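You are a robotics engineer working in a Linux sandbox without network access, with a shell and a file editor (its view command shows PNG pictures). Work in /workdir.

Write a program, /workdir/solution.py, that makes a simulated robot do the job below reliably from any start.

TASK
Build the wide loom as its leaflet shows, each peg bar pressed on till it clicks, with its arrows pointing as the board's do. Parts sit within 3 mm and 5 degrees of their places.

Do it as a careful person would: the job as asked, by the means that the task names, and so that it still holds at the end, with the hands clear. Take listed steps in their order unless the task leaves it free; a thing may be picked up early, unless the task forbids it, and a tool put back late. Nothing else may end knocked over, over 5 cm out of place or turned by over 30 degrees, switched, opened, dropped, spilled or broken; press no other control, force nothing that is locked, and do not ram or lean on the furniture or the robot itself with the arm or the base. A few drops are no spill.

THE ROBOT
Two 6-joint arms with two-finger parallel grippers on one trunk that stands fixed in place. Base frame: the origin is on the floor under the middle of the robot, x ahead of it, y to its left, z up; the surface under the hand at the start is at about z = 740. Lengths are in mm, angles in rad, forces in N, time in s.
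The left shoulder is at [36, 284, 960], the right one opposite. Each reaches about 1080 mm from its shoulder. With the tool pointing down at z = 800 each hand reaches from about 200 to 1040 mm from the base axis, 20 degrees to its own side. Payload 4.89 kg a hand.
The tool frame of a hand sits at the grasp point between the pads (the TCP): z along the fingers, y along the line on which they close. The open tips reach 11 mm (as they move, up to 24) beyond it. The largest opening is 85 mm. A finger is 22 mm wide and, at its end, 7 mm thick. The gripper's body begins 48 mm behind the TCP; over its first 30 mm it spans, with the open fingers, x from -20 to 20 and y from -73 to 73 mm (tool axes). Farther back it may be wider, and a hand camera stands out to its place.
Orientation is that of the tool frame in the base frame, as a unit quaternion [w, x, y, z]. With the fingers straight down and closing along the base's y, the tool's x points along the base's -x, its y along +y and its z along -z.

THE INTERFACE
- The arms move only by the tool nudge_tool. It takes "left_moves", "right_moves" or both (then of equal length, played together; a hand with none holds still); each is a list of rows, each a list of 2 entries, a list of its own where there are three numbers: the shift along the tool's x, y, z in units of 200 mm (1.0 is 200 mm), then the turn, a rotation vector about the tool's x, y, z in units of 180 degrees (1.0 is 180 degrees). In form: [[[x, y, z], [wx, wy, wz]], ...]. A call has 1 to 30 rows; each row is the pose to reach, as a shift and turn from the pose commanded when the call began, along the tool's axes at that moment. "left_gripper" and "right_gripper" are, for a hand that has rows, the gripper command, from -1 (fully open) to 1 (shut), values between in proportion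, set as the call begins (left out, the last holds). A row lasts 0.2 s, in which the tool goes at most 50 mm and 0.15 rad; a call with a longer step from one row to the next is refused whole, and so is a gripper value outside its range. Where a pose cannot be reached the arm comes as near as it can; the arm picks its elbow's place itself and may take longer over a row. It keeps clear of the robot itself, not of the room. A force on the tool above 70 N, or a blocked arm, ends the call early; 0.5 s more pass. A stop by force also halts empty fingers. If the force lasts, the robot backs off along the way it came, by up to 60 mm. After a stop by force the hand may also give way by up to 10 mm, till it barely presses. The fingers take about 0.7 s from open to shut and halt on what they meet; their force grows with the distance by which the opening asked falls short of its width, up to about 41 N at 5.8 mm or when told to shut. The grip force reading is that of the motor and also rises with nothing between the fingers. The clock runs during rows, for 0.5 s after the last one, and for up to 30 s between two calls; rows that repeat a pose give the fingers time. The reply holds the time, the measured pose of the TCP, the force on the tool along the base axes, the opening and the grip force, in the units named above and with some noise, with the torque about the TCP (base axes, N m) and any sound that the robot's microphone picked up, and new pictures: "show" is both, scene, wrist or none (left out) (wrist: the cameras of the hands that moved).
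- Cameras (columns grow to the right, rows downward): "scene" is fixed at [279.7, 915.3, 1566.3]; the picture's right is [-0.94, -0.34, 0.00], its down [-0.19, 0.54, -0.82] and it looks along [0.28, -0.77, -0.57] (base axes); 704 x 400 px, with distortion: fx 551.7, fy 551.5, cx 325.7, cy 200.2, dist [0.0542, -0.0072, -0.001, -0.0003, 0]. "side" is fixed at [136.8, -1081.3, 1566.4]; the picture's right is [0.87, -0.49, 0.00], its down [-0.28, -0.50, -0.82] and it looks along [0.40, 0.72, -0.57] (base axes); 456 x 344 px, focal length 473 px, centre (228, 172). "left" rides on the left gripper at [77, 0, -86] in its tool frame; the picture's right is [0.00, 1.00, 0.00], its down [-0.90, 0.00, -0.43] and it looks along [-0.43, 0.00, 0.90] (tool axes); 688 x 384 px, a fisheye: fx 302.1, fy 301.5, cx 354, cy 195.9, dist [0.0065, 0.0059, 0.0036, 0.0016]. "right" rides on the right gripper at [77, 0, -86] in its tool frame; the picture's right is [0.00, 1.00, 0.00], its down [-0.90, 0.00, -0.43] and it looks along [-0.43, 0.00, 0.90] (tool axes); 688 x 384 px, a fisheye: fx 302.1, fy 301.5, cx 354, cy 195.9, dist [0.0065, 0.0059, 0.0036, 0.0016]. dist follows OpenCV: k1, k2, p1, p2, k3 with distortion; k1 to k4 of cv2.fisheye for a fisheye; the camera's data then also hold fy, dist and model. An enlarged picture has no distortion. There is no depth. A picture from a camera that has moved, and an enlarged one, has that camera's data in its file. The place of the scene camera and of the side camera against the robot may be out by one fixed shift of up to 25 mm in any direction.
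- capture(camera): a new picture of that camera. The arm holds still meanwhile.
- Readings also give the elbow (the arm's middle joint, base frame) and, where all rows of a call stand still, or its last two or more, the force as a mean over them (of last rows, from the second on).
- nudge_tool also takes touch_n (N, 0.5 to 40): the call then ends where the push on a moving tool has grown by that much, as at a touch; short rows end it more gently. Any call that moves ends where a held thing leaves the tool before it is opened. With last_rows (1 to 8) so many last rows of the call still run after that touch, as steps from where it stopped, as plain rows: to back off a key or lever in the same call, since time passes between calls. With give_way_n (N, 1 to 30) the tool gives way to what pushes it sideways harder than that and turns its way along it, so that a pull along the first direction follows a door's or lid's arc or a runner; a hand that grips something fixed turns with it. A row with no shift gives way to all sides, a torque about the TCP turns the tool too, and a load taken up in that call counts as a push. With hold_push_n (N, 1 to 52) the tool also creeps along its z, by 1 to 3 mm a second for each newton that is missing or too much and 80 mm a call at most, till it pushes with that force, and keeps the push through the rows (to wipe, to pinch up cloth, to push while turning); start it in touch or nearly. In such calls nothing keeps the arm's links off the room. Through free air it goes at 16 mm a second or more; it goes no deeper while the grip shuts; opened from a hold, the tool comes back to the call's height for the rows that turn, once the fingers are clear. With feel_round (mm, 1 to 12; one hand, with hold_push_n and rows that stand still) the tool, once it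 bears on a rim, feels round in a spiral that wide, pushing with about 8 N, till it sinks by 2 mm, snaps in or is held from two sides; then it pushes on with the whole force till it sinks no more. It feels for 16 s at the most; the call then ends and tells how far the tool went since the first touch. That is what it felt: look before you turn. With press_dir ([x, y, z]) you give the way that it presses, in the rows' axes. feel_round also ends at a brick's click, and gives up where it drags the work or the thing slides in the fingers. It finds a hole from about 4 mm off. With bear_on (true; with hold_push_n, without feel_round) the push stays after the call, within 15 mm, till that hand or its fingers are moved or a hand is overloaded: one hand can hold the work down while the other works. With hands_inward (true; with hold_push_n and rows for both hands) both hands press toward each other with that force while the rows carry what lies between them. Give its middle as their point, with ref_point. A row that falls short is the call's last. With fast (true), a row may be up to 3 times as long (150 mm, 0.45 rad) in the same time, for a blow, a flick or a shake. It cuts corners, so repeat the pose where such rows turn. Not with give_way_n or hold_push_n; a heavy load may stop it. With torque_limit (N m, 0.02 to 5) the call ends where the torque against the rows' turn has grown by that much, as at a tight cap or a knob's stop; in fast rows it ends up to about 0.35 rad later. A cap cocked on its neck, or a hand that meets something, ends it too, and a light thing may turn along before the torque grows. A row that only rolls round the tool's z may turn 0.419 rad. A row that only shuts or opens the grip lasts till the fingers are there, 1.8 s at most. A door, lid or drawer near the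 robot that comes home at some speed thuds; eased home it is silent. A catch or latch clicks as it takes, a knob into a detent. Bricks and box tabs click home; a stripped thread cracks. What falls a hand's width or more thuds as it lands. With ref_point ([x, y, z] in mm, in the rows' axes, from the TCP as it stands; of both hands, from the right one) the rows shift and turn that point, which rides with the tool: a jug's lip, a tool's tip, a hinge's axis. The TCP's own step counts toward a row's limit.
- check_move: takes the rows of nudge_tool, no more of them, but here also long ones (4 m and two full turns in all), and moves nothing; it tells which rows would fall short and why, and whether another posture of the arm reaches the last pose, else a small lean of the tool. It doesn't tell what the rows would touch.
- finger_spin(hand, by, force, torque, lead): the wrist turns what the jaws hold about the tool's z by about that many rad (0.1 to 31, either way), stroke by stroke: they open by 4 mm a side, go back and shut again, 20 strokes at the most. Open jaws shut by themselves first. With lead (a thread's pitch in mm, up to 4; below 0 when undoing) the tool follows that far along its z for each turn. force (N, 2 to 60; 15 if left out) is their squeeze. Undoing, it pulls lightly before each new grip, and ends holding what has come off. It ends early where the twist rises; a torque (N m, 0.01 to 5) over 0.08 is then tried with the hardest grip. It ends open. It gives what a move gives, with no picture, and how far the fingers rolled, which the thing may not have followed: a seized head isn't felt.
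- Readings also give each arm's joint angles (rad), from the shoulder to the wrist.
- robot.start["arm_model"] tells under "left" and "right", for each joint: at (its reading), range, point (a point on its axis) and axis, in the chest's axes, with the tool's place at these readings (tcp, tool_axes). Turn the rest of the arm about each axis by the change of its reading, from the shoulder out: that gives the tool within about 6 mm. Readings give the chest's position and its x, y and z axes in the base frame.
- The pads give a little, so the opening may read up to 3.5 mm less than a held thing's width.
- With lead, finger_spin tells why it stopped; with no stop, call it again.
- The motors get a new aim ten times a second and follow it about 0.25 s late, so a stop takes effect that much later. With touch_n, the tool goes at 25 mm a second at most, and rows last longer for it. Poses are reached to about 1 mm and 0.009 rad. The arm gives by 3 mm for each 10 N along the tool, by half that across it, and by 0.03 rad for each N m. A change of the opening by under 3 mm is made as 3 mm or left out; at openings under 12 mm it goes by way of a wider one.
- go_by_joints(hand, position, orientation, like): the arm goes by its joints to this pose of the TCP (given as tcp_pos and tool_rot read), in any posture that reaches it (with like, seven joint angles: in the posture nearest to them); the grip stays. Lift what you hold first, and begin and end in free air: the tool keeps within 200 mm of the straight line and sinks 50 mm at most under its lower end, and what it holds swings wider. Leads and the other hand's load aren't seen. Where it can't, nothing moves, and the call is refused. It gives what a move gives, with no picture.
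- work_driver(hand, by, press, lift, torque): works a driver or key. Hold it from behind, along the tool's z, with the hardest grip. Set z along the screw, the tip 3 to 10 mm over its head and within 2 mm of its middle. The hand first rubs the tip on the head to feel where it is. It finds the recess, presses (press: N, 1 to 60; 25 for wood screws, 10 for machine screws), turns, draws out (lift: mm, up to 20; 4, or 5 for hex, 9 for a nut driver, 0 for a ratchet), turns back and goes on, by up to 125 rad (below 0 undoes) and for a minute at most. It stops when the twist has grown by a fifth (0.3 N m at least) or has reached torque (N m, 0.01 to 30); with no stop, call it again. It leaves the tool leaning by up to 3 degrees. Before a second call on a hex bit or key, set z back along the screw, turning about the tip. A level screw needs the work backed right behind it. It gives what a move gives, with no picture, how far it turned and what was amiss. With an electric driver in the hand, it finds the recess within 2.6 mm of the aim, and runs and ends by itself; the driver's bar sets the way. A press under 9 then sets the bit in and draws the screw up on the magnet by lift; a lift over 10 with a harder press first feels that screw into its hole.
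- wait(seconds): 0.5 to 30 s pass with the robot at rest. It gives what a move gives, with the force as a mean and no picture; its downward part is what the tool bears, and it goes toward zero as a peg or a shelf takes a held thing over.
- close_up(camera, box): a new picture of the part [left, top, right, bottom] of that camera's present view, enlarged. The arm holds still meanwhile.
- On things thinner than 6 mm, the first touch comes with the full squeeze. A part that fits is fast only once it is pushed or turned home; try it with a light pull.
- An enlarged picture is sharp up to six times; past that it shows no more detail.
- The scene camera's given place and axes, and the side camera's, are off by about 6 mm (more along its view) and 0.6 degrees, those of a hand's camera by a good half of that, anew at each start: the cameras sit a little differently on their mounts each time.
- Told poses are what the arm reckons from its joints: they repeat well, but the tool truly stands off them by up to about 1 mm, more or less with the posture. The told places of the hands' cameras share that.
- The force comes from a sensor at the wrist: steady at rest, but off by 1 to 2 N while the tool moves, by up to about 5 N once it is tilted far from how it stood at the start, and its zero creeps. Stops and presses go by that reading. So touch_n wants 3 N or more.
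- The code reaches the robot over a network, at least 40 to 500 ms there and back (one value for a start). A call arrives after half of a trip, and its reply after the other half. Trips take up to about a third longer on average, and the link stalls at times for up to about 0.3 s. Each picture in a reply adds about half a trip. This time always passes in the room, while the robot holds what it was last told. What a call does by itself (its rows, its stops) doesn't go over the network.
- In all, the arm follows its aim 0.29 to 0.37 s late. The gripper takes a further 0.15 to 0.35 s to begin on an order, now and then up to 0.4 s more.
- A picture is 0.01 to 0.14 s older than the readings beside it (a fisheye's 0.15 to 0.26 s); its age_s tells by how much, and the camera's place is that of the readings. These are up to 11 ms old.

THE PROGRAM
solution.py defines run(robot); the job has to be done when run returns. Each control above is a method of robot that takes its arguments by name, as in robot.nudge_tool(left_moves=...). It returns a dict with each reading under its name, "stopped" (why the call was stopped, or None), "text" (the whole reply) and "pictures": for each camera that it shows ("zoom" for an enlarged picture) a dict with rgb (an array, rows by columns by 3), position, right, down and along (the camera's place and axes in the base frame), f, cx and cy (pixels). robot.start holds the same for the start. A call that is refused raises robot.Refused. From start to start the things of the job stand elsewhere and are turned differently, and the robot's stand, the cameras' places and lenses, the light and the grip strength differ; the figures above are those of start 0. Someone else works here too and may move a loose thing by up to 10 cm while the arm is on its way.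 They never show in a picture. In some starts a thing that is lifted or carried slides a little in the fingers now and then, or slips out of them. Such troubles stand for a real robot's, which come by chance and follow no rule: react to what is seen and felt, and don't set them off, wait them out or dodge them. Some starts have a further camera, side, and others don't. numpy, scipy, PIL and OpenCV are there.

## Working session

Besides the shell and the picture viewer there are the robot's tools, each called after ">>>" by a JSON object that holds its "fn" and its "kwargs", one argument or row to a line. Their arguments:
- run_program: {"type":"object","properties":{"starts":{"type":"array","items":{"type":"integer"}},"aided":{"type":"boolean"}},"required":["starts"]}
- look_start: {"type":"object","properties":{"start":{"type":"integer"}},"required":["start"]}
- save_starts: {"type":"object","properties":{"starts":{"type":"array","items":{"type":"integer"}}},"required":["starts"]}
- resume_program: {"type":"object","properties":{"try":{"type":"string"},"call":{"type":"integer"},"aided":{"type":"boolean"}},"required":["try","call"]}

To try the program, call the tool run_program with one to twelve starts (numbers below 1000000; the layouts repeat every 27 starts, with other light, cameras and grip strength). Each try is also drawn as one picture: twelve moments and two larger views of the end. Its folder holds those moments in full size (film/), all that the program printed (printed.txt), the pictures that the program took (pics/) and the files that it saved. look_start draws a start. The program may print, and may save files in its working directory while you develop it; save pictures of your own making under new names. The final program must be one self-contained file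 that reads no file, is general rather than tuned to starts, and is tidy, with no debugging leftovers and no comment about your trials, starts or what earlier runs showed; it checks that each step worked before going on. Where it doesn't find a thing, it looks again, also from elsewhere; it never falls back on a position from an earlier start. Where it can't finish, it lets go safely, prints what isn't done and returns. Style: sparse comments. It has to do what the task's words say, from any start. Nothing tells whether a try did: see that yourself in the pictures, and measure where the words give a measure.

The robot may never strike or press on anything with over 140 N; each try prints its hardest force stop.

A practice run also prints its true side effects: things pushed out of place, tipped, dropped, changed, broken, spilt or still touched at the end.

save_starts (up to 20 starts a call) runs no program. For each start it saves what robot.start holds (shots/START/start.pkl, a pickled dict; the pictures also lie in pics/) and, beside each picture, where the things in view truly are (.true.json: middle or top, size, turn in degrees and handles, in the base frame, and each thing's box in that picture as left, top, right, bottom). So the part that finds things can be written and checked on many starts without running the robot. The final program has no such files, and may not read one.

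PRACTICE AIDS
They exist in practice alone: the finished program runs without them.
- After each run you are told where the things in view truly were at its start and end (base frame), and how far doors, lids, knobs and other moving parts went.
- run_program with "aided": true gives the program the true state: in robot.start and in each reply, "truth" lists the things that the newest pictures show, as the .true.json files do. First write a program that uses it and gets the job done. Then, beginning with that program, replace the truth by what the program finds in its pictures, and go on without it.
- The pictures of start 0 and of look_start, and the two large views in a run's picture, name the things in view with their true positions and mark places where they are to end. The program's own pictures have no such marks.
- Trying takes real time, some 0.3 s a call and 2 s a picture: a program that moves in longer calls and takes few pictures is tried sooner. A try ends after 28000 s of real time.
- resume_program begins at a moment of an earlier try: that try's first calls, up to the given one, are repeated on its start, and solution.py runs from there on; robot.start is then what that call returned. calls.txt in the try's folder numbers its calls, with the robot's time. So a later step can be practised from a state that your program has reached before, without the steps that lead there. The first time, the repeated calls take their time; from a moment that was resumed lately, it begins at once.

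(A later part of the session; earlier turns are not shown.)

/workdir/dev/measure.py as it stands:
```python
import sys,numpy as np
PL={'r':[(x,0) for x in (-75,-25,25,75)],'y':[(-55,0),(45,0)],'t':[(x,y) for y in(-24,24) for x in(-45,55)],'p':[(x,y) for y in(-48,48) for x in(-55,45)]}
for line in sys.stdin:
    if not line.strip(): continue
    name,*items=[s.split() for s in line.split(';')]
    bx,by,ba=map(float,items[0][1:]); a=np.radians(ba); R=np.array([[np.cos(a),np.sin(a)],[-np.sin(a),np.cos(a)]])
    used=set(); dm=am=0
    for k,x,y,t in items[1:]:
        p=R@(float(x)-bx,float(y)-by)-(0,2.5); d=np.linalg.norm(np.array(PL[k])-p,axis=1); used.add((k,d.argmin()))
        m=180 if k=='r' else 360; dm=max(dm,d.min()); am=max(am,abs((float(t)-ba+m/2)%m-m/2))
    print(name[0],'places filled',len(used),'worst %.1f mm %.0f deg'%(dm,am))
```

View /workdir/runs/037_start134/film.png

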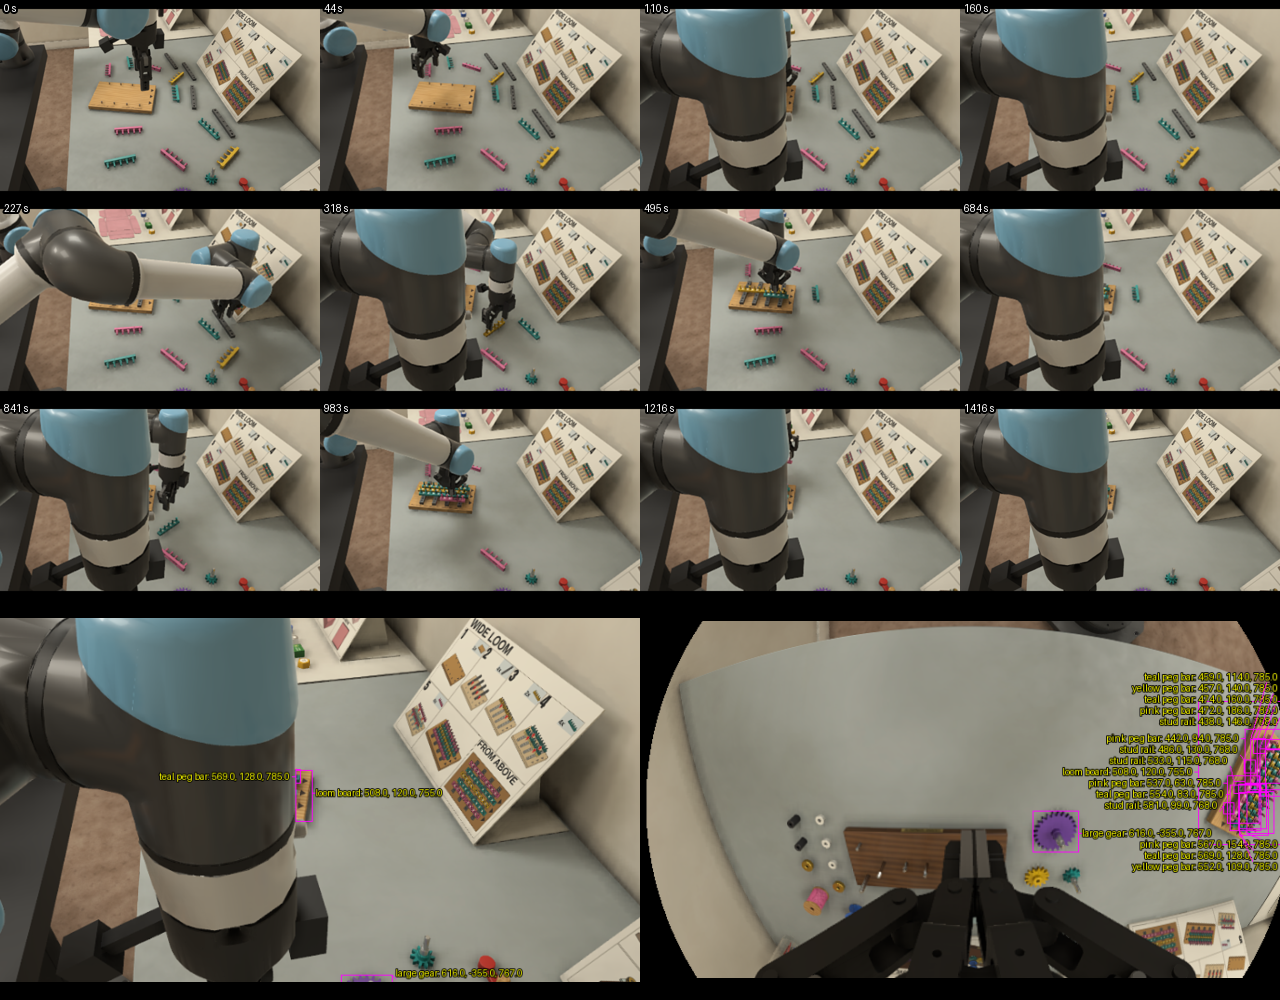

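>>> {"fn": "run_program", "kwargs": {
  "starts": [144,145,146,147,148,149,150,151,152,153,154,155],
  "aided": false
}}

```text
start 144: the program ran to its end; ended at 1327 s after 570 calls; force stops 0; side effects: none; picture: runs/038_start144/film.png
truly, at the start (base frame, mm): loom board middle [565.0, -39.0, 755.0], turned 47.0 degrees; stud rail middle [801.0, -215.0, 748.0], turned -2.0 degrees; stud rail middle [809.0, -13.0, 748.0], turned -1.0 degrees; stud rail middle [844.0, -199.0, 748.0], turned -2.0 degrees; stud rail middle [851.0, 78.0, 748.0], turned -1.0 degrees; pink peg bar middle [543.0, -269.0, 748.0], turned 103.0 degrees; pink peg bar middle [432.0, 180.0, 748.0], turned -179.0 degrees; teal peg bar middle [716.0, -255.0, 748.0], turned 152.0 degrees; teal peg bar middle [672.0, 198.0, 748.0], turned 6.0 degrees; yellow peg bar middle [582.0, -392.0, 748.0], turned 36.0 degrees; yellow peg bar middle [749.0, -40.0, 748.0], turned 95.0 degrees; teal peg bar middle [824.0, -393.0, 748.0], turned -50.0 degrees; teal peg bar middle [764.0, 156.0, 753.0], turned -77.0 degrees; pink peg bar middle [834.0, 252.0, 748.0], turned -22.0 degrees; pink peg bar middle [610.0, -273.0, 753.0], turned -80.0 degrees; small gear middle [716.0, -455.0, 768.0], turned -90.0 degrees
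truly, at the end (base frame, mm): loom board middle [565.0, -40.0, 755.0], turned 47.0 degrees; stud rail middle [580.0, -20.0, 768.0], turned 47.0 degrees; stud rail middle [546.0, -56.0, 768.0], turned -133.0 degrees; stud rail middle [512.0, -93.0, 768.0], turned -133.0 degrees; stud rail middle [614.0, 17.0, 768.0], turned -133.0 degrees; pink peg bar middle [560.0, -111.0, 785.0], turned 47.0 degrees; pink peg bar middle [629.0, -38.0, 785.0], turned 47.0 degrees; teal peg bar middle [550.0, -87.0, 785.0], turned 47.0 degrees; teal peg bar middle [583.0, 19.0, 785.0], turned 47.0 degrees; yellow peg bar middle [525.0, -78.0, 785.0], turned 47.0 degrees; yellow peg bar middle [593.0, -5.0, 785.0], turned 48.0 degrees; teal peg bar middle [515.0, -54.0, 785.0], turned 47.0 degrees; teal peg bar middle [618.0, -14.0, 785.0], turned 47.0 degrees; pink peg bar middle [558.0, 28.0, 785.0], turned 47.0 degrees; pink peg bar middle [490.0, -45.0, 785.0], turned 47.0 degrees; large gear middle [616.0, -505.0, 767.0], turned -90.0 degrees
Fitted part 1 of 14 (rail)
Fitted part 2 of 14 (rail)
Fitted part 3 of 14 (rail)
Fitted part 4 of 14 (rail)
Trying again: a part does not lie as it was seen
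Fitted part 5 of 14 (yellow)
Fitted part 6 of 14 (yellow)
Fitted part 7 of 14 (teal)
Fitted part 8 of 14 (teal)
Fitted part 9 of 14 (teal)
Fitted part 10 of 14 (teal)
Fitted part 11 of 14 (pink)
Fitted part 12 of 14 (pink)
Fitted part 13 of 14 (pink)
Fitted part 14 of 14 (pink)
The loom is built.

start 145: the program ran to its end; ended at 1537 s after 606 calls; force stops 0; side effects: none; picture: runs/038_start145/film.png
truly, at the start (base frame, mm): loom board middle [794.0, 40.0, 755.0], turned -89.0 degrees; stud rail middle [907.0, -61.0, 748.0], turned 0.0 degrees; stud rail middle [893.0, 407.0, 748.0], turned 121.0 degrees; stud rail middle [952.0, -52.0, 748.0], turned -4.0 degrees; stud rail middle [929.0, 141.0, 748.0], turned -171.0 degrees; pink peg bar middle [513.0, -144.0, 748.0], turned 112.0 degrees; pink peg bar middle [1012.0, 313.0, 748.0], turned 5.0 degrees; teal peg bar middle [932.0, -250.0, 748.0], turned 57.0 degrees; teal peg bar middle [619.0, 203.0, 748.0], turned 18.0 degrees; yellow peg bar middle [758.0, -246.0, 748.0], turned -157.0 degrees; yellow peg bar middle [760.0, 234.0, 748.0], turned 164.0 degrees; teal peg bar middle [625.0, -81.0, 748.0], turned 75.0 degrees; teal peg bar middle [761.0, 352.0, 748.0], turned 72.0 degrees; pink peg bar middle [520.0, 270.0, 748.0], turned 176.0 degrees; pink peg bar middle [577.0, 98.0, 748.0], turned -77.0 degrees; large gear middle [716.0, -405.0, 767.0], turned -90.0 degrees
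truly, at the end (base frame, mm): loom board middle [794.0, 40.0, 755.0], turned -89.0 degrees; stud rail middle [797.0, -34.0, 768.0], turned -90.0 degrees; stud rail middle [796.0, 115.0, 768.0], turned 91.0 degrees; stud rail middle [797.0, 15.0, 768.0], turned -89.0 degrees; stud rail middle [796.0, 65.0, 768.0], turned -89.0 degrees; pink peg bar middle [749.0, -5.0, 785.0], turned -90.0 degrees; pink peg bar middle [845.0, -4.0, 785.0], turned -90.0 degrees; teal peg bar middle [821.0, -14.0, 785.0], turned -89.0 degrees; teal peg bar middle [772.0, 85.0, 785.0], turned -89.0 degrees; yellow peg bar middle [797.0, -5.0, 785.0], turned -90.0 degrees; yellow peg bar middle [796.0, 95.0, 785.0], turned -89.0 degrees; teal peg bar middle [773.0, -15.0, 785.0], turned -90.0 degrees; teal peg bar middle [820.0, 86.0, 785.0], turned -89.0 degrees; pink peg bar middle [748.0, 95.0, 785.0], turned -89.0 degrees; pink peg bar middle [844.0, 96.0, 785.0], turned -89.0 degrees; large gear middle [716.0, -405.0, 767.0], turned -90.0 degrees
Fitted part 1 of 14 (rail)
Fitted part 2 of 14 (rail)
Fitted part 3 of 14 (rail)
Fitted part 4 of 14 (rail)
Fitted part 5 of 14 (yellow)
Fitted part 6 of 14 (yellow)
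Fitted part 7 of 14 (teal)
Fitted part 8 of 14 (teal)
Fitted part 9 of 14 (teal)
Fitted part 10 of 14 (teal)
Fitted part 11 of 14 (pink)
Fitted part 12 of 14 (pink)
Fitted part 13 of 14 (pink)
Fitted part 14 of 14 (pink)
The loom is built.

start 146: the program ran to its end; ended at 1607 s after 709 calls; force stops 0; side effects: none; picture: runs/038_start146/film.png
truly, at the start (base frame, mm): loom board middle [674.0, 63.0, 755.0], turned 179.0 degrees; stud rail middle [831.0, -13.0, 748.0], turned -1.0 degrees; stud rail middle [909.0, 30.0, 748.0], turned 7.0 degrees; stud rail middle [889.0, -143.0, 748.0], turned 7.0 degrees; stud rail middle [958.0, 95.0, 748.0], turned -2.0 degrees; pink peg bar middle [622.0, -236.0, 748.0], turned 18.0 degrees; pink peg bar middle [748.0, 346.0, 748.0], turned 79.0 degrees; teal peg bar middle [608.0, -130.0, 748.0], turned -44.0 degrees; teal peg bar middle [652.0, 233.0, 748.0], turned 176.0 degrees; yellow peg bar middle [914.0, -297.0, 748.0], turned -116.0 degrees; yellow peg bar middle [888.0, 185.0, 748.0], turned -97.0 degrees; teal peg bar middle [759.0, -316.0, 748.0], turned 1.0 degrees; teal peg bar middle [816.0, 323.0, 748.0], turned 99.0 degrees; pink peg bar middle [752.0, 217.0, 753.0], turned 78.0 degrees; pink peg bar middle [734.0, -171.0, 753.0], turned -98.0 degrees; large gear middle [716.0, -455.0, 767.0], turned -90.0 degrees
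truly, at the end (base frame, mm): loom board middle [674.0, 63.0, 755.0], turned 179.0 degrees; stud rail middle [650.0, 61.0, 768.0], turned -1.0 degrees; stud rail middle [700.0, 60.0, 768.0], turned -1.0 degrees; stud rail middle [600.0, 62.0, 768.0], turned 179.0 degrees; stud rail middle [750.0, 60.0, 768.0], turned -1.0 degrees; pink peg bar middle [728.0, 12.0, 785.0], turned 180.0 degrees; pink peg bar middle [730.0, 108.0, 785.0], turned 180.0 degrees; teal peg bar middle [719.0, 36.0, 785.0], turned 180.0 degrees; teal peg bar middle [619.0, 38.0, 785.0], turned 179.0 degrees; yellow peg bar middle [629.0, 62.0, 785.0], turned 179.0 degrees; yellow peg bar middle [729.0, 60.0, 785.0], turned 179.0 degrees; teal peg bar middle [620.0, 86.0, 785.0], turned 179.0 degrees; teal peg bar middle [720.0, 84.0, 785.0], turned 179.0 degrees; pink peg bar middle [630.0, 110.0, 785.0], turned 179.0 degrees; pink peg bar middle [628.0, 14.0, 785.0], turned 179.0 degrees; large gear middle [716.0, -455.0, 767.0], turned -90.0 degrees
Fitted part 1 of 14 (rail)
Fitted part 2 of 14 (rail)
Fitted part 3 of 14 (rail)
Trying again: the part left the fingers
Trying again: the part left the fingers
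Trying again: the part left the fingers
Trying again: the part left the fingers
Trying again: the part left the fingers
Trying again: a move was stopped: stopped in row 2 (left hand): the held thing left the tool; the commanded pose is now the measured one
Fitted part 4 of 14 (rail)
Fitted part 5 of 14 (yellow)
Fitted part 6 of 14 (yellow)
Trying again: a part has slid in the fingers
Fitted part 7 of 14 (teal)
Trying again: a part has slid in the fingers
Fitted part 8 of 14 (teal)
Fitted part 9 of 14 (teal)
Fitted part 10 of 14 (teal)
Fitted part 11 of 14 (pink)
Fitted part 12 of 14 (pink)
Fitted part 13 of 14 (pink)
Fitted part 14 of 14 (pink)
The loom is built.

start 147: the program ran to its end; ended at 1314 s after 567 calls; force stops 0; side effects: none; picture: runs/038_start147/film.png
truly, at the start (base frame, mm): loom board middle [679.0, -50.0, 755.0], turned -90.0 degrees; stud rail middle [709.0, -319.0, 748.0], turned 154.0 degrees; stud rail middle [846.0, 43.0, 748.0], turned 4.0 degrees; stud rail middle [860.0, -118.0, 748.0], turned -3.0 degrees; stud rail middle [719.0, 227.0, 748.0], turned -33.0 degrees; pink peg bar middle [604.0, -278.0, 748.0], turned -150.0 degrees; pink peg bar middle [805.0, -140.0, 748.0], turned -106.0 degrees; teal peg bar middle [395.0, -193.0, 748.0], turned 55.0 degrees; teal peg bar middle [595.0, 225.0, 748.0], turned 180.0 degrees; yellow peg bar middle [518.0, -129.0, 748.0], turned -92.0 degrees; yellow peg bar middle [607.0, 290.0, 748.0], turned 176.0 degrees; teal peg bar middle [713.0, -206.0, 748.0], turned -174.0 degrees; teal peg bar middle [935.0, 183.0, 748.0], turned -57.0 degrees; pink peg bar middle [553.0, 130.0, 748.0], turned -107.0 degrees; pink peg bar middle [476.0, -26.0, 748.0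], turned -3.0 degrees; large gear middle [616.0, -505.0, 767.0], turned -90.0 degrees
truly, at the end (base frame, mm): loom board middle [678.0, -50.0, 755.0], turned -90.0 degrees; stud rail middle [681.0, -125.0, 768.0], turned 90.0 degrees; stud rail middle [681.0, -25.0, 768.0], turned 90.0 degrees; stud rail middle [681.0, -75.0, 768.0], turned -90.0 degrees; stud rail middle [681.0, 25.0, 768.0], turned 90.0 degrees; pink peg bar middle [633.0, -95.0, 785.0], turned -90.0 degrees; pink peg bar middle [729.0, 5.0, 785.0], turned -90.0 degrees; teal peg bar middle [657.0, -105.0, 785.0], turned -90.0 degrees; teal peg bar middle [705.0, -5.0, 785.0], turned -89.0 degrees; yellow peg bar middle [681.0, -95.0, 785.0], turned -90.0 degrees; yellow peg bar middle [681.0, 5.0, 785.0], turned -89.0 degrees; teal peg bar middle [705.0, -105.0, 785.0], turned -90.0 degrees; teal peg bar middle [657.0, -5.0, 785.0], turned -90.0 degrees; pink peg bar middle [633.0, 5.0, 785.0], turned -89.0 degrees; pink peg bar middle [729.0, -95.0, 785.0], turned -90.0 degrees; large gear middle [616.0, -505.0, 767.0], turned -90.0 degrees
Fitted part 1 of 14 (rail)
Fitted part 2 of 14 (rail)
Fitted part 3 of 14 (rail)
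Fitted part 4 of 14 (rail)
Fitted part 5 of 14 (yellow)
Fitted part 6 of 14 (yellow)
Fitted part 7 of 14 (teal)
Fitted part 8 of 14 (teal)
Fitted part 9 of 14 (teal)
Fitted part 10 of 14 (teal)
Fitted part 11 of 14 (pink)
Fitted part 12 of 14 (pink)
Fitted part 13 of 14 (pink)
Fitted part 14 of 14 (pink)
The loom is built.

start 148: the program ran to its end; ended at 1178 s after 570 calls; force stops 0; side effects: none; picture: runs/038_start148/film.png
truly, at the start (base frame, mm): loom board middle [686.0, 48.0, 755.0], turned -89.0 degrees; stud rail middle [810.0, -42.0, 748.0], turned -3.0 degrees; stud rail middle [801.0, 286.0, 748.0], turned -169.0 degrees; stud rail middle [852.0, -49.0, 748.0], turned 3.0 degrees; stud rail middle [825.0, 124.0, 748.0], turned 16.0 degrees; pink peg bar middle [519.0, -132.0, 748.0], turned 159.0 degrees; pink peg bar middle [633.0, 277.0, 753.0], turned -87.0 degrees; teal peg bar middle [776.0, -297.0, 748.0], turned -9.0 degrees; teal peg bar middle [550.0, 372.0, 748.0], turned -113.0 degrees; yellow peg bar middle [718.0, -182.0, 748.0], turned 81.0 degrees; yellow peg bar middle [402.0, 124.0, 748.0], turned -131.0 degrees; teal peg bar middle [826.0, -192.0, 748.0], turned -131.0 degrees; teal peg bar middle [505.0, 126.0, 748.0], turned -88.0 degrees; pink peg bar middle [646.0, 389.0, 748.0], turned 3.0 degrees; pink peg bar middle [566.0, -308.0, 748.0], turned -42.0 degrees; small gear middle [716.0, -355.0, 768.0], turned -90.0 degrees
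truly, at the end (base frame, mm): loom board middle [686.0, 48.0, 755.0], turned -89.0 degrees; stud rail middle [689.0, -27.0, 768.0], turned -89.0 degrees; stud rail middle [688.0, 123.0, 768.0], turned -89.0 degrees; stud rail middle [689.0, 23.0, 768.0], turned 91.0 degrees; stud rail middle [688.0, 73.0, 768.0], turned 91.0 degrees; pink peg bar middle [641.0, 2.0, 785.0], turned -90.0 degrees; pink peg bar middle [640.0, 102.0, 785.0], turned -89.0 degrees; teal peg bar middle [665.0, -8.0, 785.0], turned -89.0 degrees; teal peg bar middle [712.0, 93.0, 785.0], turned -89.0 degrees; yellow peg bar middle [689.0, 3.0, 785.0], turned -89.0 degrees; yellow peg bar middle [688.0, 103.0, 785.0], turned -89.0 degrees; teal peg bar middle [713.0, -7.0, 785.0], turned -89.0 degrees; teal peg bar middle [664.0, 92.0, 785.0], turned -89.0 degrees; pink peg bar middle [736.0, 103.0, 785.0], turned -90.0 degrees; pink peg bar middle [737.0, 3.0, 785.0], turned -90.0 degrees; large gear middle [616.0, -405.0, 767.0], turned -90.0 degrees
Fitted part 1 of 14 (rail)
Fitted part 2 of 14 (rail)
Fitted part 3 of 14 (rail)
Fitted part 4 of 14 (rail)
Fitted part 5 of 14 (yellow)
Fitted part 6 of 14 (yellow)
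Trying again: a part has slid in the fingers
Fitted part 7 of 14 (teal)
Trying again: the part left the fingers
Fitted part 8 of 14 (teal)
Fitted part 9 of 14 (teal)
Fitted part 10 of 14 (teal)
Fitted part 11 of 14 (pink)
Fitted part 12 of 14 (pink)
Fitted part 13 of 14 (pink)
Fitted part 14 of 14 (pink)
The loom is built.

start 149: the program ran to its end; ended at 1415 s after 648 calls; force stops 0; side effects: none; picture: runs/038_start149/film.png
truly, at the start (base frame, mm): loom board middle [569.0, -21.0, 755.0], turned -89.0 degrees; stud rail middle [694.0, -132.0, 748.0], turned -2.0 degrees; stud rail middle [709.0, 64.0, 748.0], turned -4.0 degrees; stud rail middle [750.0, -111.0, 748.0], turned -8.0 degrees; stud rail middle [748.0, 84.0, 748.0], turned 0.0 degrees; pink peg bar middle [521.0, -316.0, 748.0], turned 63.0 degrees; pink peg bar middle [789.0, 281.0, 748.0], turned -119.0 degrees; teal peg bar middle [383.0, -166.0, 748.0], turned -162.0 degrees; teal peg bar middle [599.0, 238.0, 748.0], turned 48.0 degrees; yellow peg bar middle [752.0, -249.0, 748.0], turned 84.0 degrees; yellow peg bar middle [514.0, 337.0, 748.0], turned 85.0 degrees; teal peg bar middle [533.0, -194.0, 748.0], turned -19.0 degrees; teal peg bar middle [696.0, 216.0, 753.0], turned -115.0 degrees; pink peg bar middle [375.0, 93.0, 748.0], turned 59.0 degrees; pink peg bar middle [379.0, -46.0, 748.0], turned -62.0 degrees; small gear middle [616.0, -405.0, 768.0], turned -90.0 degrees
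truly, at the end (base frame, mm): loom board middle [569.0, -21.0, 755.0], turned -89.0 degrees; stud rail middle [573.0, -96.0, 768.0], turned 91.0 degrees; stud rail middle [571.0, 54.0, 768.0], turned 91.0 degrees; stud rail middle [572.0, -46.0, 768.0], turned -89.0 degrees; stud rail middle [572.0, 4.0, 768.0], turned 91.0 degrees; pink peg bar middle [620.0, -65.0, 785.0], turned -89.0 degrees; pink peg bar middle [523.0, 34.0, 785.0], turned -89.0 degrees; teal peg bar middle [596.0, -75.0, 785.0], turned -89.0 degrees; teal peg bar middle [548.0, -76.0, 785.0], turned -89.0 degrees; yellow peg bar middle [572.0, -66.0, 785.0], turned -89.0 degrees; yellow peg bar middle [571.0, 34.0, 785.0], turned -89.0 degrees; teal peg bar middle [547.0, 24.0, 785.0], turned -89.0 degrees; teal peg bar middle [595.0, 25.0, 785.0], turned -89.0 degrees; pink peg bar middle [524.0, -66.0, 785.0], turned -89.0 degrees; pink peg bar middle [619.0, 35.0, 785.0], turned -89.0 degrees; large gear middle [516.0, -455.0, 767.0], turned -90.0 degrees
Fitted part 1 of 14 (rail)
Fitted part 2 of 14 (rail)
Fitted part 3 of 14 (rail)
Fitted part 4 of 14 (rail)
Fitted part 5 of 14 (yellow)
Fitted part 6 of 14 (yellow)
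Fitted part 7 of 14 (teal)
Trying again: the part left the fingers
Trying again: a part has slid in the fingers
Fitted part 8 of 14 (teal)
Fitted part 9 of 14 (teal)
Fitted part 10 of 14 (teal)
Fitted part 11 of 14 (pink)
Fitted part 12 of 14 (pink)
Trying again: the part left the fingers
Trying again: the part left the fingers
Fitted part 13 of 14 (pink)
Fitted part 14 of 14 (pink)
The loom is built.

start 150: the program ran to its end; ended at 1432 s after 631 calls; force stops 0; side effects: none; picture: runs/038_start150/film.png
truly, at the start (base frame, mm): loom board middle [795.0, -1.0, 755.0], turned -90.0 degrees; stud rail middle [910.0, -95.0, 748.0], turned 3.0 degrees; stud rail middle [951.0, 78.0, 748.0], turned -11.0 degrees; stud rail middle [961.0, -95.0, 748.0], turned 0.0 degrees; stud rail middle [933.0, 247.0, 748.0], turned -174.0 degrees; pink peg bar middle [637.0, -158.0, 748.0], turned 93.0 degrees; pink peg bar middle [661.0, 331.0, 748.0], turned 110.0 degrees; teal peg bar middle [528.0, -218.0, 748.0], turned -23.0 degrees; teal peg bar middle [583.0, 195.0, 748.0], turned 29.0 degrees; yellow peg bar middle [881.0, -223.0, 748.0], turned 176.0 degrees; yellow peg bar middle [800.0, 210.0, 748.0], turned -90.0 degrees; teal peg bar middle [715.0, -271.0, 748.0], turned 97.0 degrees; teal peg bar middle [857.0, 318.0, 748.0], turned -103.0 degrees; pink peg bar middle [616.0, 25.0, 748.0], turned -69.0 degrees; pink peg bar middle [611.0, -60.0, 748.0], turned -179.0 degrees; large gear middle [716.0, -455.0, 767.0], turned -90.0 degrees
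truly, at the end (base frame, mm): loom board middle [796.0, -1.0, 755.0], turned -90.0 degrees; stud rail middle [798.0, -76.0, 768.0], turned -90.0 degrees; stud rail middle [798.0, 24.0, 768.0], turned 90.0 degrees; stud rail middle [798.0, -26.0, 768.0], turned -90.0 degrees; stud rail middle [798.0, 74.0, 768.0], turned -90.0 degrees; pink peg bar middle [846.0, -46.0, 785.0], turned -90.0 degrees; pink peg bar middle [750.0, -46.0, 785.0], turned -90.0 degrees; teal peg bar middle [822.0, -56.0, 785.0], turned -90.0 degrees; teal peg bar middle [774.0, -56.0, 785.0], turned -91.0 degrees; yellow peg bar middle [798.0, -46.0, 785.0], turned -90.0 degrees; yellow peg bar middle [798.0, 54.0, 785.0], turned -90.0 degrees; teal peg bar middle [822.0, 44.0, 785.0], turned -90.0 degrees; teal peg bar middle [774.0, 44.0, 785.0], turned -90.0 degrees; pink peg bar middle [750.0, 54.0, 785.0], turned -90.0 degrees; pink peg bar middle [846.0, 54.0, 785.0], turned -90.0 degrees; large gear middle [716.0, -455.0, 767.0], turned -90.0 degrees
Fitted part 1 of 14 (rail)
Fitted part 2 of 14 (rail)
Fitted part 3 of 14 (rail)
Fitted part 4 of 14 (rail)
Fitted part 5 of 14 (yellow)
Fitted part 6 of 14 (yellow)
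Trying again: a part has slid in the fingers
Fitted part 7 of 14 (teal)
Trying again: a part has slid in the fingers
Fitted part 8 of 14 (teal)
Fitted part 9 of 14 (teal)
Fitted part 10 of 14 (teal)
Fitted part 11 of 14 (pink)
Fitted part 12 of 14 (pink)
Trying again: the part left the fingers
Fitted part 13 of 14 (pink)
Trying again: a part has slid in the fingers
Fitted part 14 of 14 (pink)
The loom is built.

start 151: the program ran to its end; ended at 1300 s after 588 calls; force stops 0; side effects: none; picture: runs/038_start151/film.png
truly, at the start (base frame, mm): loom board middle [760.0, -75.0, 755.0], turned -90.0 degrees; stud rail middle [898.0, -64.0, 748.0], turned -14.0 degrees; stud rail middle [885.0, 137.0, 748.0], turned 89.0 degrees; stud rail middle [956.0, -138.0, 748.0], turned -4.0 degrees; stud rail middle [960.0, 24.0, 748.0], turned 8.0 degrees; pink peg bar middle [711.0, -353.0, 748.0], turned 73.0 degrees; pink peg bar middle [931.0, 227.0, 748.0], turned 74.0 degrees; teal peg bar middle [527.0, -174.0, 748.0], turned -50.0 degrees; teal peg bar middle [778.0, 311.0, 748.0], turned 9.0 degrees; yellow peg bar middle [829.0, -309.0, 748.0], turned 131.0 degrees; yellow peg bar middle [820.0, 229.0, 748.0], turned 14.0 degrees; teal peg bar middle [1049.0, -285.0, 748.0], turned -170.0 degrees; teal peg bar middle [631.0, 142.0, 748.0], turned -96.0 degrees; pink peg bar middle [723.0, 191.0, 753.0], turned 91.0 degrees; pink peg bar middle [605.0, 4.0, 748.0], turned 48.0 degrees; large gear middle [716.0, -505.0, 767.0], turned -90.0 degrees
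truly, at the end (base frame, mm): loom board middle [761.0, -75.0, 755.0], turned -90.0 degrees; stud rail middle [763.0, -149.0, 768.0], turned -90.0 degrees; stud rail middle [762.0, 0.0, 768.0], turned 90.0 degrees; stud rail middle [763.0, -99.0, 768.0], turned -90.0 degrees; stud rail middle [763.0, -50.0, 768.0], turned 90.0 degrees; pink peg bar middle [811.0, -19.0, 785.0], turned -89.0 degrees; pink peg bar middle [811.0, -119.0, 785.0], turned -90.0 degrees; teal peg bar middle [787.0, -129.0, 785.0], turned -90.0 degrees; teal peg bar middle [787.0, -29.0, 785.0], turned -90.0 degrees; yellow peg bar middle [763.0, -120.0, 785.0], turned -90.0 degrees; yellow peg bar middle [763.0, -20.0, 785.0], turned -90.0 degrees; teal peg bar middle [739.0, -130.0, 785.0], turned -90.0 degrees; teal peg bar middle [739.0, -30.0, 785.0], turned -89.0 degrees; pink peg bar middle [715.0, -20.0, 785.0], turned -90.0 degrees; pink peg bar middle [715.0, -120.0, 785.0], turned -89.0 degrees; large gear middle [716.0, -505.0, 767.0], turned -90.0 degrees
Fitted part 1 of 14 (rail)
Fitted part 2 of 14 (rail)
Fitted part 3 of 14 (rail)
Fitted part 4 of 14 (rail)
Trying again: a part does not lie as it was seen
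Fitted part 5 of 14 (yellow)
Fitted part 6 of 14 (yellow)
Fitted part 7 of 14 (teal)
Fitted part 8 of 14 (teal)
Fitted part 9 of 14 (teal)
Fitted part 10 of 14 (teal)
Fitted part 11 of 14 (pink)
Fitted part 12 of 14 (pink)
Fitted part 13 of 14 (pink)
Fitted part 14 of 14 (pink)
The loom is built.

start 152: the program ran to its end; ended at 1470 s after 609 calls; force stops 0; side effects: none; picture: runs/038_start152/film.png
truly, at the start (base frame, mm): loom board middle [559.0, -71.0, 755.0], turned 167.0 degrees; stud rail middle [780.0, -125.0, 748.0], turned -7.0 degrees; stud rail middle [596.0, 87.0, 748.0], turned 72.0 degrees; stud rail middle [842.0, -187.0, 748.0], turned 4.0 degrees; stud rail middle [846.0, 89.0, 748.0], turned 179.0 degrees; pink peg bar middle [474.0, -297.0, 748.0], turned 124.0 degrees; pink peg bar middle [651.0, 170.0, 748.0], turned 150.0 degrees; teal peg bar middle [911.0, -300.0, 748.0], turned -12.0 degrees; teal peg bar middle [483.0, 179.0, 748.0], turned 12.0 degrees; yellow peg bar middle [727.0, -103.0, 748.0], turned 90.0 degrees; yellow peg bar middle [769.0, 26.0, 748.0], turned -22.0 degrees; teal peg bar middle [684.0, -318.0, 748.0], turned 7.0 degrees; teal peg bar middle [749.0, 281.0, 748.0], turned -120.0 degrees; pink peg bar middle [439.0, 246.0, 748.0], turned 15.0 degrees; pink peg bar middle [624.0, -241.0, 748.0], turned 140.0 degrees; beeswax middle [747.0, 545.0, 749.0], turned -82.0 degrees
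truly, at the end (base frame, mm): loom board middle [559.0, -71.0, 755.0], turned 167.0 degrees; stud rail middle [534.0, -68.0, 768.0], turned -12.0 degrees; stud rail middle [485.0, -57.0, 768.0], turned 168.0 degrees; stud rail middle [583.0, -79.0, 768.0], turned -13.0 degrees; stud rail middle [631.0, -90.0, 768.0], turned 167.0 degrees; pink peg bar middle [601.0, -132.0, 785.0], turned 168.0 degrees; pink peg bar middle [525.0, -17.0, 785.0], turned 167.0 degrees; teal peg bar middle [607.0, -60.0, 785.0], turned 168.0 degrees; teal peg bar middle [597.0, -107.0, 785.0], turned 167.0 degrees; yellow peg bar middle [514.0, -64.0, 785.0], turned 168.0 degrees; yellow peg bar middle [612.0, -85.0, 785.0], turned 168.0 degrees; teal peg bar middle [499.0, -85.0, 785.0], turned 168.0 degrees; teal peg bar middle [510.0, -38.0, 785.0], turned 167.0 degrees; pink peg bar middle [622.0, -39.0, 785.0], turned 168.0 degrees; pink peg bar middle [504.0, -110.0, 785.0], turned 167.0 degrees; large gear middle [616.0, -505.0, 767.0], turned -90.0 degrees
Fitted part 1 of 14 (rail)
Fitted part 2 of 14 (rail)
Fitted part 3 of 14 (rail)
Fitted part 4 of 14 (rail)
Fitted part 5 of 14 (yellow)
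Fitted part 6 of 14 (yellow)
Fitted part 7 of 14 (teal)
Fitted part 8 of 14 (teal)
Fitted part 9 of 14 (teal)
Trying again: the fingers did not get hold of a part
Fitted part 10 of 14 (teal)
Fitted part 11 of 14 (pink)
Fitted part 12 of 14 (pink)
Fitted part 13 of 14 (pink)
Fitted part 14 of 14 (pink)
The loom is built.

start 153: the program ran to its end; ended at 1437 s after 590 calls; force stops 0; side effects: none; picture: runs/038_start153/film.png
truly, at the start (base frame, mm): loom board middle [778.0, -50.0, 755.0], turned -90.0 degrees; stud rail middle [904.0, -14.0, 748.0], turned -169.0 degrees; stud rail middle [711.0, 236.0, 748.0], turned 168.0 degrees; stud rail middle [959.0, -135.0, 748.0], turned -3.0 degrees; stud rail middle [969.0, 88.0, 748.0], turned 0.0 degrees; pink peg bar middle [765.0, -228.0, 748.0], turned -12.0 degrees; pink peg bar middle [595.0, 260.0, 748.0], turned 106.0 degrees; teal peg bar middle [475.0, -239.0, 748.0], turned -53.0 degrees; teal peg bar middle [492.0, -14.0, 748.0], turned -141.0 degrees; yellow peg bar middle [935.0, -261.0, 748.0], turned 153.0 degrees; yellow peg bar middle [807.0, 218.0, 748.0], turned -88.0 degrees; teal peg bar middle [888.0, -355.0, 748.0], turned 51.0 degrees; teal peg bar middle [924.0, 244.0, 748.0], turned -83.0 degrees; pink peg bar middle [699.0, 100.0, 748.0], turned 179.0 degrees; pink peg bar middle [606.0, -215.0, 748.0], turned -34.0 degrees; beeswax middle [847.0, 545.0, 749.0], turned -82.0 degrees
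truly, at the end (base frame, mm): loom board middle [778.0, -50.0, 755.0], turned -90.0 degrees; stud rail middle [781.0, -25.0, 768.0], turned -90.0 degrees; stud rail middle [781.0, 25.0, 768.0], turned -90.0 degrees; stud rail middle [780.0, -125.0, 768.0], turned -90.0 degrees; stud rail middle [781.0, -75.0, 768.0], turned 90.0 degrees; pink peg bar middle [733.0, 5.0, 785.0], turned -89.0 degrees; pink peg bar middle [829.0, -95.0, 785.0], turned -91.0 degrees; teal peg bar middle [757.0, -105.0, 785.0], turned -90.0 degrees; teal peg bar middle [805.0, -5.0, 785.0], turned -90.0 degrees; yellow peg bar middle [781.0, -95.0, 785.0], turned -90.0 degrees; yellow peg bar middle [781.0, 5.0, 785.0], turned -90.0 degrees; teal peg bar middle [805.0, -105.0, 785.0], turned -90.0 degrees; teal peg bar middle [757.0, -5.0, 785.0], turned -90.0 degrees; pink peg bar middle [829.0, 5.0, 785.0], turned -90.0 degrees; pink peg bar middle [733.0, -95.0, 785.0], turned -90.0 degrees; large gear middle [716.0, -505.0, 767.0], turned -90.0 degrees
Fitted part 1 of 14 (rail)
Fitted part 2 of 14 (rail)
Fitted part 3 of 14 (rail)
Fitted part 4 of 14 (rail)
Fitted part 5 of 14 (yellow)
Fitted part 6 of 14 (yellow)
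Fitted part 7 of 14 (teal)
Fitted part 8 of 14 (teal)
Fitted part 9 of 14 (teal)
Fitted part 10 of 14 (teal)
Fitted part 11 of 14 (pink)
Fitted part 12 of 14 (pink)
Fitted part 13 of 14 (pink)
Fitted part 14 of 14 (pink)
The loom is built.

start 154: the program ran to its end; ended at 1213 s after 565 calls; force stops 0; side effects: none; picture: runs/038_start154/film.png
truly, at the start (base frame, mm): loom board middle [662.0, -51.0, 755.0], turned 12.0 degrees; stud rail middle [852.0, -39.0, 748.0], turned -8.0 degrees; stud rail middle [852.0, 164.0, 748.0], turned 13.0 degrees; stud rail middle [901.0, -137.0, 748.0], turned -1.0 degrees; stud rail middle [901.0, 92.0, 748.0], turned 1.0 degrees; pink peg bar middle [873.0, -300.0, 748.0], turned -90.0 degrees; pink peg bar middle [709.0, 168.0, 748.0], turned -93.0 degrees; teal peg bar middle [623.0, -348.0, 748.0], turned -71.0 degrees; teal peg bar middle [553.0, 208.0, 748.0], turned -63.0 degrees; yellow peg bar middle [722.0, -243.0, 748.0], turned -163.0 degrees; yellow peg bar middle [821.0, 338.0, 748.0], turned 25.0 degrees; teal peg bar middle [773.0, -329.0, 748.0], turned 177.0 degrees; teal peg bar middle [768.0, 259.0, 748.0], turned 17.0 degrees; pink peg bar middle [537.0, 117.0, 748.0], turned -174.0 degrees; pink peg bar middle [542.0, -267.0, 748.0], turned 84.0 degrees; large gear middle [666.0, -455.0, 767.0], turned -90.0 degrees
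truly, at the end (base frame, mm): loom board middle [662.0, -51.0, 755.0], turned 12.0 degrees; stud rail middle [589.0, -65.0, 768.0], turned -168.0 degrees; stud rail middle [735.0, -33.0, 768.0], turned -168.0 degrees; stud rail middle [637.0, -54.0, 768.0], turned -168.0 degrees; stud rail middle [686.0, -43.0, 768.0], turned -168.0 degrees; pink peg bar middle [618.0, -107.0, 785.0], turned 12.0 degrees; pink peg bar middle [598.0, -14.0, 785.0], turned 12.0 degrees; teal peg bar middle [623.0, -82.0, 785.0], turned 12.0 degrees; teal peg bar middle [710.0, -13.0, 785.0], turned 12.0 degrees; yellow peg bar middle [608.0, -60.0, 785.0], turned 12.0 degrees; yellow peg bar middle [706.0, -39.0, 785.0], turned 12.0 degrees; teal peg bar middle [613.0, -35.0, 785.0], turned 13.0 degrees; teal peg bar middle [721.0, -60.0, 785.0], turned 12.0 degrees; pink peg bar middle [696.0, 8.0, 785.0], turned 12.0 degrees; pink peg bar middle [716.0, -86.0, 785.0], turned 12.0 degrees; large gear middle [666.0, -455.0, 767.0], turned -90.0 degrees
Fitted part 1 of 14 (rail)
Fitted part 2 of 14 (rail)
Trying again: a part does not lie as it was seen
Fitted part 3 of 14 (rail)
Fitted part 4 of 14 (rail)
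Fitted part 5 of 14 (yellow)
Fitted part 6 of 14 (yellow)
Fitted part 7 of 14 (teal)
Fitted part 8 of 14 (teal)
Fitted part 9 of 14 (teal)
Fitted part 10 of 14 (teal)
Fitted part 11 of 14 (pink)
Fitted part 12 of 14 (pink)
Fitted part 13 of 14 (pink)
Fitted part 14 of 14 (pink)
The loom is built.

start 155: the program ran to its end; ended at 1617 s after 725 calls; force stops 0; side effects: none; picture: runs/038_start155/film.png
truly, at the start (base frame, mm): loom board middle [612.0, -40.0, 755.0], turned 87.0 degrees; stud rail middle [988.0, -239.0, 748.0], turned 20.0 degrees; stud rail middle [960.0, -3.0, 748.0], turned 6.0 degrees; stud rail middle [856.0, -193.0, 748.0], turned -89.0 degrees; stud rail middle [1007.0, 80.0, 748.0], turned 3.0 degrees; pink peg bar middle [890.0, 3.0, 748.0], turned 126.0 degrees; pink peg bar middle [882.0, 139.0, 748.0], turned -108.0 degrees; teal peg bar middle [608.0, -276.0, 748.0], turned -13.0 degrees; teal peg bar middle [605.0, 190.0, 748.0], turned 95.0 degrees; yellow peg bar middle [902.0, -376.0, 748.0], turned -38.0 degrees; yellow peg bar middle [948.0, 238.0, 748.0], turned -176.0 degrees; teal peg bar middle [818.0, -117.0, 748.0], turned -154.0 degrees; teal peg bar middle [763.0, 16.0, 748.0], turned 117.0 degrees; pink peg bar middle [743.0, 215.0, 748.0], turned 92.0 degrees; pink peg bar middle [790.0, -306.0, 748.0], turned 118.0 degrees; large gear middle [766.0, -505.0, 767.0], turned -90.0 degrees
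truly, at the end (base frame, mm): loom board middle [612.0, -40.0, 755.0], turned 87.0 degrees; stud rail middle [609.0, -65.0, 768.0], turned 87.0 degrees; stud rail middle [613.0, 35.0, 768.0], turned 87.0 degrees; stud rail middle [606.0, -115.0, 768.0], turned -93.0 degrees; stud rail middle [611.0, -15.0, 768.0], turned 87.0 degrees; pink peg bar middle [559.0, -93.0, 785.0], turned 87.0 degrees; pink peg bar middle [564.0, 7.0, 785.0], turned 87.0 degrees; teal peg bar middle [631.0, -86.0, 785.0], turned 86.0 degrees; teal peg bar middle [583.0, -84.0, 785.0], turned 87.0 degrees; yellow peg bar middle [607.0, -95.0, 785.0], turned 87.0 degrees; yellow peg bar middle [612.0, 5.0, 785.0], turned 87.0 degrees; teal peg bar middle [588.0, 16.0, 785.0], turned 87.0 degrees; teal peg bar middle [636.0, 14.0, 785.0], turned 87.0 degrees; pink peg bar middle [660.0, 2.0, 785.0], turned 88.0 degrees; pink peg bar middle [655.0, -97.0, 785.0], turned 87.0 degrees; large gear middle [766.0, -505.0, 767.0], turned -90.0 degrees
Fitted part 1 of 14 (rail)
Trying again: a part does not lie as it was seen
Fitted part 2 of 14 (rail)
Fitted part 3 of 14 (rail)
Trying again: the part left the fingers
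Fitted part 4 of 14 (rail)
Fitted part 5 of 14 (yellow)
Fitted part 6 of 14 (yellow)
Fitted part 7 of 14 (teal)
Trying again: the part left the fingers
Fitted part 8 of 14 (teal)
Fitted part 9 of 14 (teal)
Trying again: the part left the fingers
Fitted part 10 of 14 (teal)
Fitted part 11 of 14 (pink)
Trying again: a part has slid in the fingers
Fitted part 12 of 14 (pink)
Fitted part 13 of 14 (pink)
Trying again: a part has slid in the fingers
Fitted part 14 of 14 (pink)
The loom is built.
```

```bash
cd /workdir; md5sum solution.py /tmp/final_c7_a.py runs/038_start155/solution.py; python3 dev/measure.py <<'EOF'
144;b 565 -40 47;r 580 -20 47;r 546 -56 -133;r 512 -93 -133;r 614 17 -133;p 560 -111 47;p 629 -38 47;t 550 -87 47;t 583 19 47;y 525 -78 47;y 593 -5 48;t 515 -54 47;t 618 -14 47;p 558 28 47;p 490 -45 47
145;b 794 40 -89;r 797 -34 -90;r 796 115 91;r 797 15 -89;r 796 65 -89;p 749 -5 -90;p 845 -4 -90;t 821 -14 -89;t 772 85 -89;y 797 -5 -90;y 796 95 -89;t 773 -15 -90;t 820 86 -89;p 748 95 -89;p 844 96 -89
146;b 674 63 179;r 650 61 -1;r 700 60 -1;r 600 62 179;r 750 60 -1;p 728 12 180;p 730 108 180;t 719 36 180;t 619 38 179;y 629 62 179;y 729 60 179;t 620 86 179;t 720 84 179;p 630 110 179;p 628 14 179
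147;b 678 -50 -90;r 681 -125 90;r 681 -25 90;r 681 -75 -90;r 681 25 90;p 633 -95 -90;p 729 5 -90;t 657 -105 -90;t 705 -5 -89;y 681 -95 -90;y 681 5 -89;t 705 -105 -90;t 657 -5 -90;p 633 5 -89;p 729 -95 -90
148;b 686 48 -89;r 689 -27 -89;r 688 123 -89;r 689 23 91;r 688 73 91;p 641 2 -90;p 640 102 -89;t 665 -8 -89;t 712 93 -89;y 689 3 -89;y 688 103 -89;t 713 -7 -89;t 664 92 -89;p 736 103 -90;p 737 3 -90
149;b 569 -21 -89;r 573 -96 91;r 571 54 91;r 572 -46 -89;r 572 4 91;p 620 -65 -89;p 523 34 -89;t 596 -75 -89;t 548 -76 -89;y 572 -66 -89;y 571 34 -89;t 547 24 -89;t 595 25 -89;p 524 -66 -89;p 619 35 -89
150;b 796 -1 -90;r 798 -76 -90;r 798 24 90;r 798 -26 -90;r 798 74 -90;p 846 -46 -90;p 750 -46 -90;t 822 -56 -90;t 774 -56 -91;y 798 -46 -90;y 798 54 -90;t 822 44 -90;t 774 44 -90;p 750 54 -90;p 846 54 -90
151;b 761 -75 -90;r 763 -149 -90;r 762 0 90;r 763 -99 -90;r 763 -50 90;p 811 -19 -89;p 811 -119 -90;t 787 -129 -90;t 787 -29 -90;y 763 -120 -90;y 763 -20 -90;t 739 -130 -90;t 739 -30 -89;p 715 -20 -90;p 715 -120 -89
152;b 559 -71 167;r 534 -68 -12;r 485 -57 168;r 583 -79 -13;r 631 -90 167;p 601 -132 168;p 525 -17 167;t 607 -60 168;t 597 -107 167;y 514 -64 168;y 612 -85 168;t 499 -85 168;t 510 -38 167;p 622 -39 168;p 504 -110 167
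153;b 778 -50 -90;r 781 -25 -90;r 781 25 -90;r 780 -125 -90;r 781 -75 90;p 733 5 -89;p 829 -95 -91;t 757 -105 -90;t 805 -5 -90;y 781 -95 -90;y 781 5 -90;t 805 -105 -90;t 757 -5 -90;p 829 5 -90;p 733 -95 -90
154;b 662 -51 12;r 589 -65 -168;r 735 -33 -168;r 637 -54 -168;r 686 -43 -168;p 618 -107 12;p 598 -14 12;t 623 -82 12;t 710 -13 12;y 608 -60 12;y 706 -39 12;t 613 -35 13;t 721 -60 12;p 696 8 12;p 716 -86 12
155;b 612 -40 87;r 609 -65 87;r 613 35 87;r 606 -115 -93;r 611 -15 87;p 559 -93 87;p 564 7 87;t 631 -86 86;t 583 -84 87;y 607 -95 87;y 612 5 87;t 588 16 87;t 636 14 87;p 660 2 88;p 655 -97 87
EOF
cat runs/03[78]_start1*/printed.txt | grep -v Fitted | sort | uniq -c | sort -rn; grep -l "left the fingers\|left the tool" runs/03[78]_start1*/printed.txt | wc -l; ls runs/038_start146/pics | wc -l; cat dev/show.py
```

```text
3cc5bea1cc095da364c6cfc18238225e  solution.py
3cc5bea1cc095da364c6cfc18238225e  /tmp/final_c7_a.py
3cc5bea1cc095da364c6cfc18238225e  runs/038_start155/solution.py
144 places filled 14 worst 1.0 mm 1 deg
145 places filled 14 worst 1.2 mm 1 deg
146 places filled 14 worst 1.3 mm 1 deg
147 places filled 14 worst 0.5 mm 1 deg
148 places filled 14 worst 1.0 mm 1 deg
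149 places filled 14 worst 0.9 mm 0 deg
150 places filled 14 worst 0.5 mm 1 deg
151 places filled 14 worst 1.5 mm 1 deg
152 places filled 14 worst 0.9 mm 1 deg
153 places filled 14 worst 0.5 mm 1 deg
154 places filled 14 worst 1.2 mm 1 deg
155 places filled 14 worst 0.8 mm 1 deg
     24 The loom is built.
     21 Trying again: the part left the fingers
     15 Trying again: a part has slid in the fingers
      9 Trying again: a part does not lie as it was seen
      1 Trying again: the fingers did not get hold of a part
      1 Trying again: a move was stopped: stopped in row 2 (left hand): the held thing left the tool; the commanded pose is now the measured one
9
274
import sys,pickle,glob,cv2,numpy as np
sys.path.insert(0,'/workdir'); from mont import mont
def rgb(run,n):
    d=pickle.load(open(glob.glob('/workdir/runs/%s*/v%04d.pkl'%(run,n))[0],'rb')); im=cv2.imdecode(d["jpg"],1)[:,:,::-1].copy()
    cv2.putText(im,'%s #%d'%(run,n),(5,20),0,0.6,(0,0,255),2); return im
if __name__=='__main__':
    cols,w=int(sys.argv[1]),int(sys.argv[2]); ims=[]
    for a in sys.argv[3:]:
        if a.isdigit(): ims.append(rgb(run,int(a)))
        else: run=a.rstrip(':')
    mont(ims,'/workdir/pics/a.png',cols,w)
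```

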